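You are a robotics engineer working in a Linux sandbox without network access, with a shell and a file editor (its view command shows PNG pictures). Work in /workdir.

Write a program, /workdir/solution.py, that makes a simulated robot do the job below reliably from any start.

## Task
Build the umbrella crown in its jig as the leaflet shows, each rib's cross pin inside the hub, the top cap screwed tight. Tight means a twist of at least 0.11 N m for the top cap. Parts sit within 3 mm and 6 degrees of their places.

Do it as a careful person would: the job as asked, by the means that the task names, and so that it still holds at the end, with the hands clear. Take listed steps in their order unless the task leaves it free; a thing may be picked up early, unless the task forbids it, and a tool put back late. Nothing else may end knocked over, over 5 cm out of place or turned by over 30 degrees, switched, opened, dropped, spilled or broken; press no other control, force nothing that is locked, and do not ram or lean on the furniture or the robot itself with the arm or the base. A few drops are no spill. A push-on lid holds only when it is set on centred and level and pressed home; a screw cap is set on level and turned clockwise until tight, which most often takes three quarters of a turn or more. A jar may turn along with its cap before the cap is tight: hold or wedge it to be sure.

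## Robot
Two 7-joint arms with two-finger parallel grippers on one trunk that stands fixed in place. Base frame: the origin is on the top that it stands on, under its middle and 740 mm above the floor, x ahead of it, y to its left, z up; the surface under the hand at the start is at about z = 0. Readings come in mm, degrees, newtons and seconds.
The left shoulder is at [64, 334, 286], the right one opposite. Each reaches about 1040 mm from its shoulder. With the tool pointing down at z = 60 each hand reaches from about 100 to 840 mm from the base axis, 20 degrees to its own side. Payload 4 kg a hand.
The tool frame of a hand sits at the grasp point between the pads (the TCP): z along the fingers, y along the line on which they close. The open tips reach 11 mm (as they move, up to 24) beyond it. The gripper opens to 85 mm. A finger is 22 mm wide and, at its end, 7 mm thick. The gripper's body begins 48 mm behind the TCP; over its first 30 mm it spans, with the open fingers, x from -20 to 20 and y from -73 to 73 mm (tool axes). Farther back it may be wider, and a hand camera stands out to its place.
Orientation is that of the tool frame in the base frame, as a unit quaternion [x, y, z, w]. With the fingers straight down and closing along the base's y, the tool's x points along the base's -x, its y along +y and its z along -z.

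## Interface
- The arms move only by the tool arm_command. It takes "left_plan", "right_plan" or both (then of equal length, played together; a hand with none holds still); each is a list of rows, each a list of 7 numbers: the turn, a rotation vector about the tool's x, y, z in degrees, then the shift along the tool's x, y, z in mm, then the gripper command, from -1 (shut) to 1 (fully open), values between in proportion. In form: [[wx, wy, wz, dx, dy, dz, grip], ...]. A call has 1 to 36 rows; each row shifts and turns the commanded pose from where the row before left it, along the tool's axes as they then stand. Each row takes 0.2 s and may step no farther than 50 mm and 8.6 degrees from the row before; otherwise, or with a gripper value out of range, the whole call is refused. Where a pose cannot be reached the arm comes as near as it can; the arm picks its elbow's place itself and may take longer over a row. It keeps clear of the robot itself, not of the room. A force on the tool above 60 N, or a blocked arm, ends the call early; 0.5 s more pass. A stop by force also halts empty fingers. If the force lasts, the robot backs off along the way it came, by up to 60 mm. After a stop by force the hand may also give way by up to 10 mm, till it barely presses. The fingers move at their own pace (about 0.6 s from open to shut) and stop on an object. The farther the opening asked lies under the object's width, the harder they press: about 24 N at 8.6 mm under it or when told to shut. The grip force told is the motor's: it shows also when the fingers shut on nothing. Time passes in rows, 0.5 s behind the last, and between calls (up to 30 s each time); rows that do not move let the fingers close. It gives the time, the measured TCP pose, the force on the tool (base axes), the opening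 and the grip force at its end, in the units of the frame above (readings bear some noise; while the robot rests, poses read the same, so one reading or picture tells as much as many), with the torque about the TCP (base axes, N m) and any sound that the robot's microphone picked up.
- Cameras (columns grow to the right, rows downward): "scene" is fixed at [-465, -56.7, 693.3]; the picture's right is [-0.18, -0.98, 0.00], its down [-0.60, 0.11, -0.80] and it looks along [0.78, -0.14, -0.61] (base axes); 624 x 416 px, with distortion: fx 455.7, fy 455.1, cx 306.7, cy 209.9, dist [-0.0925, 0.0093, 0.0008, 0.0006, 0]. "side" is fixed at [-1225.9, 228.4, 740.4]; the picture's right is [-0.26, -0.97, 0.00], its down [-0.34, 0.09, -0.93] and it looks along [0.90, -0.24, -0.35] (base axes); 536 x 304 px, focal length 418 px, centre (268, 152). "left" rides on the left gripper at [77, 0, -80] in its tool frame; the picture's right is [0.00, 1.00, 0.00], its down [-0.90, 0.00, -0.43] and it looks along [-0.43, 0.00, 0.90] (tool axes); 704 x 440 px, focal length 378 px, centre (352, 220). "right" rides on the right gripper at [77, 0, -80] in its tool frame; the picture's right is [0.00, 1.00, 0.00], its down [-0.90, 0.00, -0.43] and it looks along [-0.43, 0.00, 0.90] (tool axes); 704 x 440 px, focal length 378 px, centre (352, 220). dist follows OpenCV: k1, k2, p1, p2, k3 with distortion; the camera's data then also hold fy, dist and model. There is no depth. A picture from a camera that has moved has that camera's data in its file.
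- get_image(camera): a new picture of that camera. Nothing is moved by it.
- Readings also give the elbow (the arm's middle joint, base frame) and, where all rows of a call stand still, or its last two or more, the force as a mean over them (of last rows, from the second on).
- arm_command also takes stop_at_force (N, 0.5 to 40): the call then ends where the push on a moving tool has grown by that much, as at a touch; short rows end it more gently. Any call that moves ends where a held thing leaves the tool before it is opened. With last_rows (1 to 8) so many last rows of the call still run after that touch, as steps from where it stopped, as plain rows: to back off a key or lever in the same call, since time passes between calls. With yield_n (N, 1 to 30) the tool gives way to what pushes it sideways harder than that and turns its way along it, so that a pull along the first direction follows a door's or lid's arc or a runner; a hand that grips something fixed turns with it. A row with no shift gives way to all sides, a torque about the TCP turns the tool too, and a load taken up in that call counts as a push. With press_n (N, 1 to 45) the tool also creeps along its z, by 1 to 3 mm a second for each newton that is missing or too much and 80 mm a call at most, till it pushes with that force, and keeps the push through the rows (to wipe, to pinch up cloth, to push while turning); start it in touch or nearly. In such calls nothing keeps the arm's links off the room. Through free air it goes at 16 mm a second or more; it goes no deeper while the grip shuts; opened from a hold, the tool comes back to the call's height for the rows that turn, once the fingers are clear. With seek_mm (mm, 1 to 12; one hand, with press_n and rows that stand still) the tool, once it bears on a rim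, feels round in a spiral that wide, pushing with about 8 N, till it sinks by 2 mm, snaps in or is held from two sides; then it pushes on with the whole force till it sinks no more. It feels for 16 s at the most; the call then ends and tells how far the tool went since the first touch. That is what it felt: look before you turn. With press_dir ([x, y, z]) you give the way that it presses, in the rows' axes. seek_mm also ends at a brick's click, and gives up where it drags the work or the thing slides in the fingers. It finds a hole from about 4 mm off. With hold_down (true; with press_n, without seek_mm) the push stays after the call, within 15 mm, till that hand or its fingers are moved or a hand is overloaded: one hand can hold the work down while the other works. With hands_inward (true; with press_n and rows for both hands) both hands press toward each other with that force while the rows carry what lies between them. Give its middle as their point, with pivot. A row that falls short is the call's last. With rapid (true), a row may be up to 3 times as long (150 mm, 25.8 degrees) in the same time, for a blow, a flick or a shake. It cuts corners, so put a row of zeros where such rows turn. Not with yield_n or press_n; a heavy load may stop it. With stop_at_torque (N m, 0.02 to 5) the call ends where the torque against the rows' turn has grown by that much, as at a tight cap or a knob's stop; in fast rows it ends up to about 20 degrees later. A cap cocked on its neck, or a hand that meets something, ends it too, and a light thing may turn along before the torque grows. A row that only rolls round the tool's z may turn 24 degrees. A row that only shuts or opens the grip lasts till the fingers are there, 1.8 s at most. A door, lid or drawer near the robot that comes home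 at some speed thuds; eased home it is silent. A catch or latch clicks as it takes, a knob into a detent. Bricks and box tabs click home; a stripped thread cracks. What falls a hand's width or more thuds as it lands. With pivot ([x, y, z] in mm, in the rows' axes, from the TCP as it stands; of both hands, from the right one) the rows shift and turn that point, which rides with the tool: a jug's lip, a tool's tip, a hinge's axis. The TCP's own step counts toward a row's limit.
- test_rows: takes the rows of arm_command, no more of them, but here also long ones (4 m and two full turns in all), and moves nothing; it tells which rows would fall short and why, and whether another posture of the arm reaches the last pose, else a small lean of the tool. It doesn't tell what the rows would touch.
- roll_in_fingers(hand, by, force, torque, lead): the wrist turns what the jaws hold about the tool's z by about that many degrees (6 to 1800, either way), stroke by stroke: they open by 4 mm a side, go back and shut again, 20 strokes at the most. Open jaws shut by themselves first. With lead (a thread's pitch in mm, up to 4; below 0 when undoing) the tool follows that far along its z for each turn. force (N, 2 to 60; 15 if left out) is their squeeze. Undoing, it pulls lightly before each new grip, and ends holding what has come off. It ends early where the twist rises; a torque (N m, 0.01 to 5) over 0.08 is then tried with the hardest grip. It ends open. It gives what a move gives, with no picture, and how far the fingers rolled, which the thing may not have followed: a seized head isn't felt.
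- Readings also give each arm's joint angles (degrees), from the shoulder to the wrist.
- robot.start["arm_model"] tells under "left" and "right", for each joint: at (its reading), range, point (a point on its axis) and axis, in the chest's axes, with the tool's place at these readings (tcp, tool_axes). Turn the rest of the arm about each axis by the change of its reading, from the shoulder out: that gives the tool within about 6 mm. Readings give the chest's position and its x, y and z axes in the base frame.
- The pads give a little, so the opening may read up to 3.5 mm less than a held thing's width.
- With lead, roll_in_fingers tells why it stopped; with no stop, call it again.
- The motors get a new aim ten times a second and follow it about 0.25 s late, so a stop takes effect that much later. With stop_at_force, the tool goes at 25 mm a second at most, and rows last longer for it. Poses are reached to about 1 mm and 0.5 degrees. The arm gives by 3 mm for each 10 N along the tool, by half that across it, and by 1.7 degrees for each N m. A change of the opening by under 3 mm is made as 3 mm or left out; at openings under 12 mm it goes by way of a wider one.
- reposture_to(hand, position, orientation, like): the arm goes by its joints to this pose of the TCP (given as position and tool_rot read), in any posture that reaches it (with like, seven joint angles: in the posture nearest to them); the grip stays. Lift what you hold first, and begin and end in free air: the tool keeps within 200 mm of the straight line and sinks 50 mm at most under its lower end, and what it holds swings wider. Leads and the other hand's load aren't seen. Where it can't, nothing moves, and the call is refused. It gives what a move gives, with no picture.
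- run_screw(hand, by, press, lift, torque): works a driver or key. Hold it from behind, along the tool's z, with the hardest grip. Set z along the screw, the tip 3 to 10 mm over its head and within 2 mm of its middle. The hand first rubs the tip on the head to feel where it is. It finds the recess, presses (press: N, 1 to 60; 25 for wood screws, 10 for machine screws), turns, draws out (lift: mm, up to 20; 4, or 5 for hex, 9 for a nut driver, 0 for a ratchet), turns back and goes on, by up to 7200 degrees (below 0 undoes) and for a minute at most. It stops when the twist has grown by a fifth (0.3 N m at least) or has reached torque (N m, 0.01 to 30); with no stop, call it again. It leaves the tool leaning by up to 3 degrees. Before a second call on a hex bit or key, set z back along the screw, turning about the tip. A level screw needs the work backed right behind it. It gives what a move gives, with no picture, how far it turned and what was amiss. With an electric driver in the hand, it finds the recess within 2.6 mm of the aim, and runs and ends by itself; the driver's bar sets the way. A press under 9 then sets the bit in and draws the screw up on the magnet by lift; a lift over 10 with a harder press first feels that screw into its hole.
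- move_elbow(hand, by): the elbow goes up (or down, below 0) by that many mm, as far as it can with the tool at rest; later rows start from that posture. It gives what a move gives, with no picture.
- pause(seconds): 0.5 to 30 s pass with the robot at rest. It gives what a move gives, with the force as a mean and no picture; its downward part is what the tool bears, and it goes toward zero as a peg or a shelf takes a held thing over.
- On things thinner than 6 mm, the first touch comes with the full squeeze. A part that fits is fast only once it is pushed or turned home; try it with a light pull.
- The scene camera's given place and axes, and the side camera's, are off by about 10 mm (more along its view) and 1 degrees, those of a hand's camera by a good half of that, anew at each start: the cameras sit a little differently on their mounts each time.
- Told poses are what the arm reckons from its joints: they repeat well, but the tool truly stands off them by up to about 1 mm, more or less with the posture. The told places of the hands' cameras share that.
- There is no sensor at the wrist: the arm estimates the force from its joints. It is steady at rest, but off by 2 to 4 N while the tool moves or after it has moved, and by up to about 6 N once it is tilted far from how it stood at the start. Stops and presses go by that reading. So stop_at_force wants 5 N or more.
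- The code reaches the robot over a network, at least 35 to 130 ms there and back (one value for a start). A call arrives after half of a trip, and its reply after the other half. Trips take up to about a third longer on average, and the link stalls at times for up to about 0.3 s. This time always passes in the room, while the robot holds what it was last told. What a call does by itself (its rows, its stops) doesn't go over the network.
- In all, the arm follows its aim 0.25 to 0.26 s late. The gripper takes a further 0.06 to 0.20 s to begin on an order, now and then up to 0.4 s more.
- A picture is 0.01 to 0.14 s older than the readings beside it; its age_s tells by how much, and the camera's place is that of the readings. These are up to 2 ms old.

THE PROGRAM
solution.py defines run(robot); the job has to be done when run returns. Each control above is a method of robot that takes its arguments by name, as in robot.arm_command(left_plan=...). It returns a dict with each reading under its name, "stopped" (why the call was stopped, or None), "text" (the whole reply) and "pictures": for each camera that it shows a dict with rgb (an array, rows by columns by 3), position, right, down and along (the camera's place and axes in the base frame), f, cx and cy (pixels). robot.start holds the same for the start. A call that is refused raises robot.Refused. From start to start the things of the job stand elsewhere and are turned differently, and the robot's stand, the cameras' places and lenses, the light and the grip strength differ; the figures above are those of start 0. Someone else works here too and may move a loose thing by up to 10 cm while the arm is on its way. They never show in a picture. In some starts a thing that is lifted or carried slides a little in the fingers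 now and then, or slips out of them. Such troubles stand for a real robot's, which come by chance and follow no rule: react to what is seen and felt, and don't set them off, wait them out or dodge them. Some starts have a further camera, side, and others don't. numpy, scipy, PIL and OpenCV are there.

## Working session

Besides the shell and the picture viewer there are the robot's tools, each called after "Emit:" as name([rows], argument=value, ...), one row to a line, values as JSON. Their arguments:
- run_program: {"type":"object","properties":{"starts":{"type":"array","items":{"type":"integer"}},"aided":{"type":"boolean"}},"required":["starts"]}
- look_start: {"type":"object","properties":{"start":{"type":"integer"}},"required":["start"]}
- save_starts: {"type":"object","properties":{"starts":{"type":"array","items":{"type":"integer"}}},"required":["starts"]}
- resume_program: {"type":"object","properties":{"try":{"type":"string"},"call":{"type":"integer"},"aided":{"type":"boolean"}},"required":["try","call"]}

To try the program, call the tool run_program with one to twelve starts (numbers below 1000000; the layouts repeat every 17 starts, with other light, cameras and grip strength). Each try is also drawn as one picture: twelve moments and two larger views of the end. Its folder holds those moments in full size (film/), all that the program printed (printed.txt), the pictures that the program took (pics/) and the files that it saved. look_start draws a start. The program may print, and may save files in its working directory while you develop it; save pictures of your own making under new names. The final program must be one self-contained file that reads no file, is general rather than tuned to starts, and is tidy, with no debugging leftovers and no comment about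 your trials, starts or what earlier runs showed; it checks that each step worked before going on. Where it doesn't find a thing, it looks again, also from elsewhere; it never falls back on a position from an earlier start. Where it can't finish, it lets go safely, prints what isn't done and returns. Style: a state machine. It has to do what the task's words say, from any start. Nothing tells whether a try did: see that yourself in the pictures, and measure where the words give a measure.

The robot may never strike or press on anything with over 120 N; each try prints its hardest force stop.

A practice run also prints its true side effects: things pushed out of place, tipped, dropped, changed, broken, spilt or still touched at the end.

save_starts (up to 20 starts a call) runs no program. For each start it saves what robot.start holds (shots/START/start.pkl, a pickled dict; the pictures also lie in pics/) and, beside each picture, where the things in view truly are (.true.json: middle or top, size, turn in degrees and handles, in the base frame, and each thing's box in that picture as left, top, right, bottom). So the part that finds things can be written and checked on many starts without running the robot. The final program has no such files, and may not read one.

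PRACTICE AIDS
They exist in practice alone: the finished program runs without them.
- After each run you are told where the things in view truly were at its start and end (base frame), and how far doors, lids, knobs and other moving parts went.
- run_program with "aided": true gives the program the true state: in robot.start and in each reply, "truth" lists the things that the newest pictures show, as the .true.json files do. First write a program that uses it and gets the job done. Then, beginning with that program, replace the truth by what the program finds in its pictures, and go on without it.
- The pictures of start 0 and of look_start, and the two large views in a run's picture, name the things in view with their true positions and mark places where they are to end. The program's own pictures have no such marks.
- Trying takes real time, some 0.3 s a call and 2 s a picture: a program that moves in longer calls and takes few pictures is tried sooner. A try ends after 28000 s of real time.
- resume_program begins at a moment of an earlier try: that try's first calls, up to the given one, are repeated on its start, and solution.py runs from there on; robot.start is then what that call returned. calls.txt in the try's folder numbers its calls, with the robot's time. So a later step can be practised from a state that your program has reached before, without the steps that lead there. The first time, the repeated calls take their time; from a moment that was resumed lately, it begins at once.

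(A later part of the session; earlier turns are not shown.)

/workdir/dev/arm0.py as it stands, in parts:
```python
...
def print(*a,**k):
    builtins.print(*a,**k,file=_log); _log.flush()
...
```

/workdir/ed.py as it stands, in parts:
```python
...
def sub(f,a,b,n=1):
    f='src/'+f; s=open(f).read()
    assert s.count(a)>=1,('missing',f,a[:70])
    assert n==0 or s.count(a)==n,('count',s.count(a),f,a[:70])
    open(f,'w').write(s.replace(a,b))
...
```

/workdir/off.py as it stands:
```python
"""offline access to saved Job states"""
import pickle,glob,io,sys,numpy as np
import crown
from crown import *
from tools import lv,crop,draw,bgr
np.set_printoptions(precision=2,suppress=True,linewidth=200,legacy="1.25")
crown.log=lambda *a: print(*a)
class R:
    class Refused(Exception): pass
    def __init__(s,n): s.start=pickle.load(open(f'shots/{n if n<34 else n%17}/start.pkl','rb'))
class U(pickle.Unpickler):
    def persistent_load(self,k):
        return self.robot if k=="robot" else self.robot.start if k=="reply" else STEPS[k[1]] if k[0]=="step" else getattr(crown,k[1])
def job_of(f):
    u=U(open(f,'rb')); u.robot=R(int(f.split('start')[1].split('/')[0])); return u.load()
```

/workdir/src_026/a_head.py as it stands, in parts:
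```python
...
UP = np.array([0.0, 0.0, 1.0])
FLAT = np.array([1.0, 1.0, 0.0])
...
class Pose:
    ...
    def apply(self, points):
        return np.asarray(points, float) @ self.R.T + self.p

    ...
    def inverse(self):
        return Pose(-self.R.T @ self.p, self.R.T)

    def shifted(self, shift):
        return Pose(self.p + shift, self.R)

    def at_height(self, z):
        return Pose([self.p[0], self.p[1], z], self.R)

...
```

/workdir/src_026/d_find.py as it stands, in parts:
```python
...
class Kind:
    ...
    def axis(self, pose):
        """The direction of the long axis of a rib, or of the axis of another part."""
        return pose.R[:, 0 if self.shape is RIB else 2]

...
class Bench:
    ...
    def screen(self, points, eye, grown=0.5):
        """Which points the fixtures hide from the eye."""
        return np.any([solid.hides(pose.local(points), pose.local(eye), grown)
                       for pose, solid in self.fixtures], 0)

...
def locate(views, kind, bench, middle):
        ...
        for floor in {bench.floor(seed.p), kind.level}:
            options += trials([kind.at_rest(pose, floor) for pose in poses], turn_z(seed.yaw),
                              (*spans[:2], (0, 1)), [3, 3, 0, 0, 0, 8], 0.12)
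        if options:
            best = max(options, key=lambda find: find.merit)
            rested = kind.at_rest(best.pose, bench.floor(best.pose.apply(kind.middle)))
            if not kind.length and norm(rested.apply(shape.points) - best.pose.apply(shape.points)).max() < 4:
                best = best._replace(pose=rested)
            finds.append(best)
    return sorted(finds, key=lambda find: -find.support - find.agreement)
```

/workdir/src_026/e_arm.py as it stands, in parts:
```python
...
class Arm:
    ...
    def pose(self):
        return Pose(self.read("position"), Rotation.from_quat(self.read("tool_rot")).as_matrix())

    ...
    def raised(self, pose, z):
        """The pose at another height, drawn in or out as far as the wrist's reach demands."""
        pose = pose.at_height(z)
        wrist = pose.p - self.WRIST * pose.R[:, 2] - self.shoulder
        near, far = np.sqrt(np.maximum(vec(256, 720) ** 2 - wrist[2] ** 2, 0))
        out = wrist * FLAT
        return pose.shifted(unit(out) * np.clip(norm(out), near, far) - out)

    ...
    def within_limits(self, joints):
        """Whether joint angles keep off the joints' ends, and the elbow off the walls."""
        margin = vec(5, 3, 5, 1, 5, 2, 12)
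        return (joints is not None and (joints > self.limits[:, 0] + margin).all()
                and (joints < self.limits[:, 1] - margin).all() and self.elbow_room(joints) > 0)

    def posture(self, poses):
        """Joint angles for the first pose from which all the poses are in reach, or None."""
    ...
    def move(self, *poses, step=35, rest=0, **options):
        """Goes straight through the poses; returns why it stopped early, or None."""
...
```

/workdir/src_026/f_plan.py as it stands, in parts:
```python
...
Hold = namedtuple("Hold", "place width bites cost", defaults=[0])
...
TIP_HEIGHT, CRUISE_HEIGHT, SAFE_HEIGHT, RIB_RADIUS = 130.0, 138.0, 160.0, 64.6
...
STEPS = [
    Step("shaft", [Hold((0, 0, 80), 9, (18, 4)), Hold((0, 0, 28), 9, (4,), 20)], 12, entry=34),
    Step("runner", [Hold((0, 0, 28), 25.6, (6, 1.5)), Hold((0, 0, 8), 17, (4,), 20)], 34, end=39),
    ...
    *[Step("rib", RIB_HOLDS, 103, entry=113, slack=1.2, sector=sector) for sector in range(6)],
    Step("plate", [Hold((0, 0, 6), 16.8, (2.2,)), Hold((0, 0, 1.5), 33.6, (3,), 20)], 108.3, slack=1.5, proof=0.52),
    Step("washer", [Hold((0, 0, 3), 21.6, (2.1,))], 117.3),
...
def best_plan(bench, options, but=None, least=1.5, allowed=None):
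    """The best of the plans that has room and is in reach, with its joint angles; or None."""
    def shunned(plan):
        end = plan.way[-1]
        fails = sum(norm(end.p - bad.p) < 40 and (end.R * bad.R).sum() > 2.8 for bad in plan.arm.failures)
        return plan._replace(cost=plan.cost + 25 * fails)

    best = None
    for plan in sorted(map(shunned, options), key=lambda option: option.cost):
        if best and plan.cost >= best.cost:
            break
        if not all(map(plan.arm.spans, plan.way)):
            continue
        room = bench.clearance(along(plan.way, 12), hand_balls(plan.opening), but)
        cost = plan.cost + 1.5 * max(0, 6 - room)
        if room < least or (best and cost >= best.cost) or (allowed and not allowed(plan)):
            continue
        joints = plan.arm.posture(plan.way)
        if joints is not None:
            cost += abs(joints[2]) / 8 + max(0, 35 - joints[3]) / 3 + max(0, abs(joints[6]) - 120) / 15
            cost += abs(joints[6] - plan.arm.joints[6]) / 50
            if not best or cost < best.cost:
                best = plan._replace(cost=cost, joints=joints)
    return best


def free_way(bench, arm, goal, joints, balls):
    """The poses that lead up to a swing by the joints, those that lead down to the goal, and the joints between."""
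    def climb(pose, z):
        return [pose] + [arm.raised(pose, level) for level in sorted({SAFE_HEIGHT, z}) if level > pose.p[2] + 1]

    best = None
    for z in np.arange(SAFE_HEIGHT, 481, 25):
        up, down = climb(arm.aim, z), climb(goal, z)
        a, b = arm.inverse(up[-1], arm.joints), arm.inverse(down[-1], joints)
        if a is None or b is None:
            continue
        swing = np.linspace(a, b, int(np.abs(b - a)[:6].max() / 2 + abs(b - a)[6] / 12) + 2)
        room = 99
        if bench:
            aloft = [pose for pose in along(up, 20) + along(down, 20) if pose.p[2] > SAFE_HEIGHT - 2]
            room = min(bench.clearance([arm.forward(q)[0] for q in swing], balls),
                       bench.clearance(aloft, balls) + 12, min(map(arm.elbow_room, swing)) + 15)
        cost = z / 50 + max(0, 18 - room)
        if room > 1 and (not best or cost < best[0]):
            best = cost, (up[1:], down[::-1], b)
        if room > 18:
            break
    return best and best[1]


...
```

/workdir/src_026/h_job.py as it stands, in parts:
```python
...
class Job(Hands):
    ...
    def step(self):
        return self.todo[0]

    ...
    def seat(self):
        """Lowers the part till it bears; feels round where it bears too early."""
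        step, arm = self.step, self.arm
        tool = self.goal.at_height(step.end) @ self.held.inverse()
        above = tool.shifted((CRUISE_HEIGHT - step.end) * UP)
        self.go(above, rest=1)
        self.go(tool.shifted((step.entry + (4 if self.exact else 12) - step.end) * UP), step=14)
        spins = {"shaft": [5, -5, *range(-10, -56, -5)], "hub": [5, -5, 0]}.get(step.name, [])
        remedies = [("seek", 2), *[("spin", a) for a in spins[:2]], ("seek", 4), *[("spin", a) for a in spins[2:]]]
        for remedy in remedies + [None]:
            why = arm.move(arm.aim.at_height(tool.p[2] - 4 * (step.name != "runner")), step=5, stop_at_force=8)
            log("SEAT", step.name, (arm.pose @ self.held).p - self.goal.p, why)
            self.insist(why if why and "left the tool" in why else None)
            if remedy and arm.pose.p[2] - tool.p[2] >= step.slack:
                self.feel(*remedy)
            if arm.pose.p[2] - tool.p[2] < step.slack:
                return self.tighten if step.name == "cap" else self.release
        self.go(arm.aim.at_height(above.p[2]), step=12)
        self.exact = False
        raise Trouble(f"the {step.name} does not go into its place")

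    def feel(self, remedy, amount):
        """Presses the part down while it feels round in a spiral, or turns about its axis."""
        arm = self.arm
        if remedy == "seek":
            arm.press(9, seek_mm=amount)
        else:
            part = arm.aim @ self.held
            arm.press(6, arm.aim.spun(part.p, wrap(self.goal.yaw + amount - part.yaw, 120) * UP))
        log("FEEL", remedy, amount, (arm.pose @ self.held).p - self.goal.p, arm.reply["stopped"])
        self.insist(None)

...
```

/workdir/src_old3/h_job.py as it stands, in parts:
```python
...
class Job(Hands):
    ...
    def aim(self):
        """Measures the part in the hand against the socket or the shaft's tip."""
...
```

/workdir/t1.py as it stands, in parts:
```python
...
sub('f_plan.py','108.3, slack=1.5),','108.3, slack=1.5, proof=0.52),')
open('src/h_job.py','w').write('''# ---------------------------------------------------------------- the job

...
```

```bash
cd /workdir && sed -n '/^STEP runner/,/^STEP spring/p' runs/026_start1/log.txt | cut -c1-190 | head -100
```

```text
STEP runner 0
PLAN True None
PLAN False ('right', array([152.39, 491.11,  47.89]), 120, 36, 41.6, 23, array([  70.,   57.,    0.,   56.,  -37.,   48., -110.]))
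   > approach call 72
   . r t191.5 aim [186.31 432.35 160.  ] y120 t36 err [-0.71  0.75  0.5 ] F[-0.6 -0.7 -0.3] g20.1 q[  70   56    0   54  -35   50 -112]  
   . r t192.6 aim [186.31 432.35 141.27] y120 t36 err [0.19 0.35 0.13] F[-0.4 -0.1  0.6] g42.2 q[  70   57   -1   56  -36   48 -110]  
   [v021] right [186.5 432.7 141.4]
REFIND []
NEAR [-0.66  3.88  0.  ] 0 0.7
   > descend call 75
PLAN True None
PLAN False ('right', array([151.72, 494.99,  47.89]), 120, 36, 41.6, 23, array([  70.,   58.,    0.,   55.,  -37.,   49., -110.]))
   . r t195.4 aim [159.99 480.68  70.63] y120 t36 err [-0.09  0.02 -0.63] F[-0.2 -0.2 -0.1] g42.2 q[  74   68    0   45  -36   47 -113]  
   [v022] right [159.9 480.7  70. ]
NEAR [-0.49  0.4   0.  ] 0 0.67
   > grasp call 77
   . r t196.6 aim [155.09 488.72  58.5 ] y120 t36 err [-0.09  0.38  0.3 ] F[ 0.  -0.3  0. ] g42.2 q[  74   70    0   42  -36   47 -114]  
   . r t198.0 aim [151.23 495.39  47.89] y120 t36 err [-0.23  0.21 -0.69] F[-0.5 -0.6  0.6] g42.2 q[  75   72    1   40  -36   47 -115]  
   . r t199.3 aim [151.23 495.39  47.89] y120 t36 err [-0.13  0.11  0.51] F[-0.4 -0.4  0.8] g25.5 q[  75   72    1   40  -36   47 -115]  
GRIP 25.5 [-0.13  0.11  0.51]
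   [v023] right [151.1 495.5  48.4]
   . r t201.1 aim [185.16 436.63 141.27] y120 t36 err [ 0.44 -0.13 -0.37] F[-1.3 -1.2 -0.4] g25.5 q[  70   58   -1   55  -35   48 -111]  
   > route call 82
PLAN True None
PLAN True None
PLAN True None
PLAN True None
PLAN True ('right', array([129.56, 184.63,  46.01]), 150, 0, 41.6, 0, array([  82.,   34.,    0.,   82.,   -0.,   64., -112.]))
SPOT [129.56 184.63   0.  ] [125.8  178.11  48.4 ] 36 [  94.   27.    0.  122.  -88.  -19. -120.]
   > set_down call 82
NOWAY there is no free way for the hand
   . r t208.0 aim [185.16 436.63 160.  ] y120 t36 err [-0.36  0.37  0.2 ] F[-0.2 -0.9  0.9] g25.5 q[  70   56    0   54  -35   50 -112]  
   . r t215.2 aim [279.56 104.63 300.  ] y-117 t0 err [ 0.24 -0.03  0.1 ] F[ 0.9 -0.9  0.3] g25.5 q[62 25 -1 75  1 80  0]  
   . r t216.1 aim [279.56 104.63 300.  ] y-117 t0 err [ 0.24  0.17 -0.1 ] F[ 0.9 -0.8  0.2] g25.5 q[62 25 -1 75  1 80  0]  
NOWAY there is no free way for the hand
TROUBLE there is no free way for the hand
   > recover call 85
   . r t218.7 aim [279.56 104.63 300.  ] y-117 t0 err [ 0.24  0.17 -0.1 ] F[ 1.  -0.9  0.2] g25.5 q[62 25 -1 75  1 80  0]  
   > route call 86
PLAN True ('right', array([129.56, 184.63,  46.01]), -135, 0, 41.6, 1, array([ 82.,  34.,   0.,  82.,  -0.,  64., -37.]))
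SPOT [129.56 184.63   0.  ] [133.32 191.15  48.4 ] 36 [ 76.  68.   0.  33. -10. 114. -18.]
   > set_down call 86
   SWING REFUSED [62. 25. -1. 75.  1. 80. -0.] [130.15 178.05 260.  ] [ 76.  62.   0.  23. -12. 129. -21.] it found no way there; nothing moved
NOWAY it found no way there; nothing moved
   . r t221.2 aim [279.56 104.63 300.  ] y-117 t0 err [ 0.24  0.17 -0.1 ] F[ 1.  -0.9  0.2] g25.5 q[62 25 -1 75  1 80  0]  
   . r t222.2 aim [279.56 104.63 300.  ] y-117 t0 err [ 0.24  0.17 -0.1 ] F[ 0.9 -0.9  0.2] g25.5 q[62 25 -1 75  1 80  0]  
   SWING REFUSED [62. 25. -1. 75.  1. 80. -0.] [130.15 178.05 260.  ] [ 76.  62.   0.  23. -12. 129. -21.] it found no way there; nothing moved
NOWAY it found no way there; nothing moved
TROUBLE it found no way there; nothing moved
   > recover call 90
   . r t223.5 aim [279.56 104.63 300.  ] y-117 t0 err [ 0.24  0.17 -0.1 ] F[ 1.  -0.8  0.2] g25.5 q[62 25 -1 75  1 80  0]  
   > route call 91
PLAN True ('right', array([129.56, 184.63,  46.01]), -135, 0, 41.6, 1, array([ 82.,  34.,   0.,  82.,  -0.,  64., -37.]))
SPOT [129.56 184.63   0.  ] [123.04 180.87  48.4 ] 36 [ 92.  35. -15. 107.  64.  49.  57.]
   > set_down call 91
   . r t230.9 aim [123.04 180.87 160.  ] y30 t36 err [-0.04 -0.07  0.5 ] F[ 0.  -2.3 -1.1] g25.5 q[ 90  33 -18 106  62  51  61]  
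   . r t232.0 aim [123.04 180.87 138.4 ] y30 t36 err [ 0.16 -0.17 -0.5 ] F[ 0.2 -0.6  0.1] g25.5 q[ 91  35 -16 107  64  50  57]  
   . r t233.4 aim [123.04 180.87  60.4 ] y30 t36 err [-0.04  0.23 -0.2 ] F[0.7 0.  0.9] g25.5 q[ 95  44 -11 109  75  43  44]  
   . r t235.2 aim [123.04 180.87  39.4 ] y30 t36 err [0.16 0.13 7.8 ] F[ 0.7  0.  -0.4] g25.5 q[ 96  46 -10 109  77  42  41] stopped in row 6 (right hand): the force on the tool changed by a
DOWN [ 0.16  0.13 -1.2 ] stopped in row 6 (right hand): the force on the tool changed by as much as was asked; the commanded pose now lies on the row's line, as far along as the tool got
   . r t236.3 aim [123.04 180.87  47.2 ] y30 t36 err [0.16 0.13 0.  ] F[ 0.7 -0.1 -0.6] g42.2 q[ 96  46 -10 109  77  42  41]  
   . r t238.3 aim [123.04 180.87 138.4 ] y30 t36 err [-0.74 -0.37  0.2 ] F[-0.1  0.  -0.8] g42.2 q[ 92  35 -16 107  64  49  57]  
   > choose call 97
STEP runner 0
PLAN True ('right', array([129.56, 184.63,  46.01]), -15, 0, 41.6, 1, array([82., 34.,  0., 82., -0., 64., 83.]))
   > approach call 97
   . r t240.3 aim [123.04 180.87 160.  ] y30 t36 err [-0.64 -0.57  0.  ] F[ 0.8 -0.3 -1. ] g42.2 q[ 91  33 -17 106  62  51  61]  
   . r t244.1 aim [129.56 184.63 184.  ] y-15 t0 err [-0.16  0.27 -0.3 ] F[ 0.7 -2.3  0.4] g42.2 q[81 35 -2 82  1 64 82]  
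   . r t245.0 aim [129.56 184.63 184.  ] y-15 t0 err [-0.26  0.07 -0.2 ] F[ 0.8 -2.4  0.4] g42.2 q[81 35 -2 82  1 64 82]  
   [v024] right [129.3 184.7 183.8]
REFIND []
NEAR [-3.48 -0.88  0.  ] 0 0.81
   > descend call 101
PLAN True ('right', array([126.08, 183.75,  46.01]), -15, 0, 41.6, 0, array([83., 34.,  0., 82., -0., 63., 82.]))
   . r t248.9 aim [126.08 183.75  76.  ] y-15 t0 err [ 0.12  0.15 -0.2 ] F[ 0.9 -2.4 -0.2] g42.2 q[82 43 -2 89  1 48 81]  
   [v025] right [126.2 183.9  75.8]
NEAR [-6.6   0.87  0.  ] 0 0.05
TROUBLE the runner is not where it was seen
   > recover call 103
   . r t250.4 aim [126.08 183.75  76.  ] y-15 t0 err [ 0.12  0.25 -0.1 ] F[ 0.9 -2.4 -0.2] g42.2 q[82 43 -2 89  1 48 81]  
   > choose call 104
STEP runner 0
   > search call 104
   . r t253.2 aim [126.08 183.75 285.  ] y-15 t0 err [ 0.22  0.65 -1.5 ] F[ 1.  -1.5 -0.7] g42.2 q[82 30 -2 70  1 80 82]  
   . r t256.1 aim [ 285.07 -103.87  790.8 ] y-51 t47 err [ 0.13  0.07 -1.3 ] F[-0.4  0.  -0.6] g42.2 q[ 53  -2   6  22   2 113  81]  
   . r t257.8 aim [ 285.07 -103.87  790.8 ] y-51 t47 err [ 0.13  0.27 -0.2 ] F[-0.6  0.2 -0.6] g42.2 q[ 53  -2   7  21   2 114  81]  
   . l t270.0 aim [154.15 173.18 210.  ] y-21 t0 err [-0.05  0.12 -0.1 ] F[ 0.3  0.9 -0.3] g85.3 q[ 56 -10  -2 135  -1  55 143]  
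   . l t271.0 aim [154.15 173.18 210.  ] y-21 t0 err [0.15 0.02 0.  ] F[ 0.3  0.9 -0.3] g85.3 q[ 56 -10  -2 135  -1  55 143]  
   [v026] left [154.3 173.2 210. ]
   . l t275.9 aim [181.09 188.92 210.  ] y69 t0 err [-0.09  0.48  0.  ] F[-0.1 -0.2 -0.3] g85.3 q[ 47 -10  -2 135   0  55  62]  
   . l t276.8 aim [181.09 188.92 210.  ] y69 t0 err [-0.19  0.38  0.  ] F[ 0.  -0.2 -0.3] g85.3 q[ 47 -10  -2 135   0  55  62]  
   [v027] left [180.9 189.3 210. ]
   . l t282.8 aim [142.44 171.42 210.  ] y159 t0 err [ 0.06  0.38 -0.2 ] F[ 0.6  0.1 -0.4] g85.3 q[ 59 -11  -3 136  -1  55 -40]  
   . l t283.7 aim [142.44 171.42 210.  ] y159 t0 err [ 0.06  0.38 -0.2 ] F[ 0.7  0.1 -0.5] g85.3 q[ 59 -11  -2 136  -1  55 -40]  
   [v028] left [142.5 171.8 209.8]
   . l t289.6 aim [115.5  155.68 210.  ] y-111 t0 err [ 0.1   0.12 -0.2 ] F[ 0.4 -0.3 -0.5] g85.3 q[  68  -10   -3  135   -1   55 -140]  
   . l t290.5 aim [115.5  155.68 210.  ] y-111 t0 err [-0.    0.02 -0.2 ] F[ 0.3 -0.3 -0.5] g85.3 q[  68  -10   -3  135   -1   55 -140]  
   [v029] left [115.5 155.7 209.8]
SEARCH [126.08 183.75   0.  ] [([187.1, 201.8, 0.0], 0, 0.71, 0.82)]
   > choose call 119
```

```bash
cd /workdir && ls runs/026_start1/*.pkl | grep -v /v | sed -n 10,24p; python3 - <<'E'
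from off import *
j=job_of('runs/026_start1/s0082_set_down.pkl')
arm=j.arm; goal=j.plan.way[0]; q=j.plan.joints
print(q, goal.p, goal.tilt)
for z in (160,185,210,260,310,400):
    b=arm.inverse(arm.raised(goal,z),q); print(z,arm.raised(goal,z).p,None if b is None else b.round())
print(arm.inverse(j.plan.way[1],q))
E
```

```text
runs/026_start1/s0072_advance.pkl
runs/026_start1/s0072_approach.pkl
runs/026_start1/s0072_choose.pkl
runs/026_start1/s0075_descend.pkl
runs/026_start1/s0077_grasp.pkl
runs/026_start1/s0082_route.pkl
runs/026_start1/s0082_set_down.pkl
runs/026_start1/s0085_recover.pkl
runs/026_start1/s0086_route.pkl
runs/026_start1/s0086_set_down.pkl
runs/026_start1/s0090_recover.pkl
runs/026_start1/s0091_route.pkl
runs/026_start1/s0091_set_down.pkl
runs/026_start1/s0097_approach.pkl
runs/026_start1/s0097_choose.pkl
[  93.85   27.24    0.    122.39  -88.2   -19.05 -120.4 ] [125.8  178.11 138.4 ] 35.8724180487271
160 [125.8  178.11 160.  ] [  94.   24.    0.  121. -100.  -19. -108.]
185 [125.8  178.11 185.  ] [  94.   21.    0.  119. -113.  -21.  -94.]
210 [125.8  178.11 210.  ] [  94.   18.    0.  117. -124.  -23.  -83.]
260 [125.8  178.11 260.  ] [  94.   13.    0.  113. -139.  -30.  -66.]
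310 [125.8  178.11 310.  ] [  94.   10.    0.  107. -147.  -37.  -56.]
400 [125.8  178.11 400.  ] [  94.    6.    0.   94. -155.  -52.  -44.]
[  93.81   40.9     0.    125.09  -49.72  -25.29 -161.62]
```

```bash
cd /workdir && cat ed.py && python3 - <<'E'
from ed import *
sub('src/f_plan.py','Hold((0, 0, 6), 16.8, (2.2,))','Hold((0, 0, 6), 16.8, (1.3,))')
sub('src/f_plan.py','12, entry=34),','12, entry=34, slack=10),')
sub('src/f_plan.py','''        joints = plan.arm.posture(plan.way)
        if joints is not None:
            cost += abs(joints[2]) / 8 + max(0, 35 - joints[3]) / 3 + max(0, abs(joints[6]) - 120) / 15
            cost += abs(joints[6] - plan.arm.joints[6]) / 50
''','''        arm, aloft = plan.arm, plan.arm.raised(plan.way[0], max(SAFE_HEIGHT, plan.way[0].p[2]))
        joints = arm.posture(plan.way)
        if joints is not None and arm.within_limits(arm.inverse(aloft, joints)):
            cost += abs(joints[2]) / 8 + max(0, 35 - joints[3]) / 3 + max(0, 15 - joints[5])
            cost += max(0, abs(joints[6]) - 120) / 15 + abs(joints[6] - arm.joints[6]) / 50
''')
sub('src/f_plan.py','''        if a is None or b is None:
''','''        if a is None or b is None or (np.abs(b) > arm.limits[:, 1]).any():
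''')
sub('src/h_job.py','''        remedies = [("seek", 2), *[("spin", a) for a in spins[:2]], ("seek", 4), *[("spin", a) for a in spins[2:]]]
        for remedy in remedies + [None]:
            why = arm.move(arm.aim.at_height(tool.p[2] - 4 * (step.name != "runner")), step=5, stop_at_force=8)
''','''        spins = [("spin", angle) for angle in spins]
        beyond = 0 if step.name == "runner" else step.slack + 2
        for remedy in [("centre", 1), ("seek", 2), *spins[:2], ("seek", 4), *spins[2:], None]:
            why = arm.move(arm.aim.at_height(tool.p[2] - beyond), step=5, stop_at_force=8)
''')
sub('src/h_job.py','''        """Presses the part down while it feels round in a spiral, or turns about its axis."""
        arm = self.arm
        if remedy == "seek":
''','''        """Shifts the part over the middle of its place, or presses it down in a spiral or while it turns."""
        arm = self.arm
        if remedy == "centre":
            arm.move(arm.aim.shifted((self.goal.p - (arm.pose @ self.held).p) * FLAT + amount * UP), rest=1)
        elif remedy == "seek":
''')
sub('src/d_find.py','''            finds.append(best)
''','''            if not bench.screen(best.pose.apply(kind.middle)[None], best.pose.apply(kind.middle) + UP)[0]:
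                finds.append(best)
''')
E
python3 build.py dev/wrap.py && python3 names.py
```

```text
import sys
def sub(f,a,b,n=1):
    f='src/'+f; s=open(f).read()
    assert s.count(a)>=1,('missing',f,a[:70])
    assert n==0 or s.count(a)==n,('count',s.count(a),f,a[:70])
    open(f,'w').write(s.replace(a,b))
def between(f,a,b,new):
    """replace from the start of a up to (not including) b"""
    f='src/'+f; s=open(f).read()
    assert s.count(a)==1,('count',s.count(a),f,a[:70])
    i=s.index(a); j=s.index(b,i+len(a)) if b else len(s)
    open(f,'w').write(s[:i]+new+s[j:])
unused local soft in slopes
unused local pose in residuals
unused local distinct in best_matches
unused local reach in calibrate
unused local pose in residuals
unused local clutter in blobs
unused local reach in blobs
unused local z in blobs
unused local in_view in update
unused local strays in update
unused local rest in bare
undefined log in has_slid
unused local expected in in_hand
undefined log in in_hand
unused local floor in locate
unused local way_up in trials
undefined log in travel
unused local toward in look_at
unused local yaw in look_at
undefined log in calibrate
undefined log in survey
undefined log in choose
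undefined log in search
undefined log in is_seated
unused local opening in grip_among
unused local cost in grip_among
unused local width in grip_among
unused local way in grip_among
undefined log in grip_among
unused local goal in genexpr
undefined log in approach
undefined log in confirm
undefined log in grasp
undefined log in plan_spot
undefined log in set_down
undefined log in hand_over
undefined log in carry
undefined log in seat
undefined log in feel
undefined log in tighten
undefined log in finish
undefined log in run
unused globals ['RIB_HOLDS', 'hub_block', 'run']
unused methods []
stored, never read []
unknown attrs ['__dict__', '_replace', 'cost', 'opening', 'way']
long lines [877, 1888, 2010, 2013]
Traceback (most recent call last):
  File "<stdin>", line 2, in <module>
  File "/workdir/ed.py", line 3, in sub
    f='src/'+f; s=open(f).read()
                  ~~~~^^^
FileNotFoundError: [Errno 2] No such file or directory: 'src/src/f_plan.py'
```

```bash
cd /workdir && python3 - <<'E'
from ed import *
sub('f_plan.py','Hold((0, 0, 6), 16.8, (2.2,))','Hold((0, 0, 6), 16.8, (1.3,))')
sub('f_plan.py','12, entry=34),','12, entry=34, slack=10),')
sub('f_plan.py','''        joints = plan.arm.posture(plan.way)
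        if joints is not None:
            cost += abs(joints[2]) / 8 + max(0, 35 - joints[3]) / 3 + max(0, abs(joints[6]) - 120) / 15
            cost += abs(joints[6] - plan.arm.joints[6]) / 50
''','''        arm, aloft = plan.arm, plan.arm.raised(plan.way[0], max(SAFE_HEIGHT, plan.way[0].p[2]))
        joints = arm.posture(plan.way)
        if joints is not None and arm.within_limits(arm.inverse(aloft, joints)):
            cost += abs(joints[2]) / 8 + max(0, 35 - joints[3]) / 3 + max(0, 15 - joints[5])
            cost += max(0, abs(joints[6]) - 120) / 15 + abs(joints[6] - arm.joints[6]) / 50
''')
sub('f_plan.py','''        if a is None or b is None:
''','''        if a is None or b is None or (np.abs(b) > arm.limits[:, 1]).any():
''')
sub('h_job.py','''        remedies = [("seek", 2), *[("spin", a) for a in spins[:2]], ("seek", 4), *[("spin", a) for a in spins[2:]]]
        for remedy in remedies + [None]:
            why = arm.move(arm.aim.at_height(tool.p[2] - 4 * (step.name != "runner")), step=5, stop_at_force=8)
''','''        spins = [("spin", angle) for angle in spins]
        beyond = 0 if step.name == "runner" else max(4, step.slack)
        for remedy in [("centre", 1), ("seek", 2), *spins[:2], ("seek", 4), *spins[2:], None]:
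            why = arm.move(arm.aim.at_height(tool.p[2] - beyond), step=5, stop_at_force=8)
''')
sub('h_job.py','''        """Presses the part down while it feels round in a spiral, or turns about its axis."""
        arm = self.arm
        if remedy == "seek":
''','''        """Shifts the part over the middle of its place, or presses it down in a spiral or while it turns."""
        arm = self.arm
        if remedy == "centre":
            arm.move(arm.aim.shifted((self.goal.p - (arm.pose @ self.held).p) * FLAT + amount * UP), rest=1)
        elif remedy == "seek":
''')
sub('d_find.py','''            finds.append(best)
''','''            centre = best.pose.apply(kind.middle)
            finds += [] if bench.screen(centre[None], centre + UP)[0] else [best]
''')
E
python3 build.py dev/wrap.py && python3 names.py | tail -5
```

```text
unused globals ['RIB_HOLDS', 'hub_block', 'run']
unused methods []
stored, never read []
unknown attrs ['__dict__', '_replace', 'cost', 'opening', 'way']
long lines [877, 1890, 2012, 2015]
```

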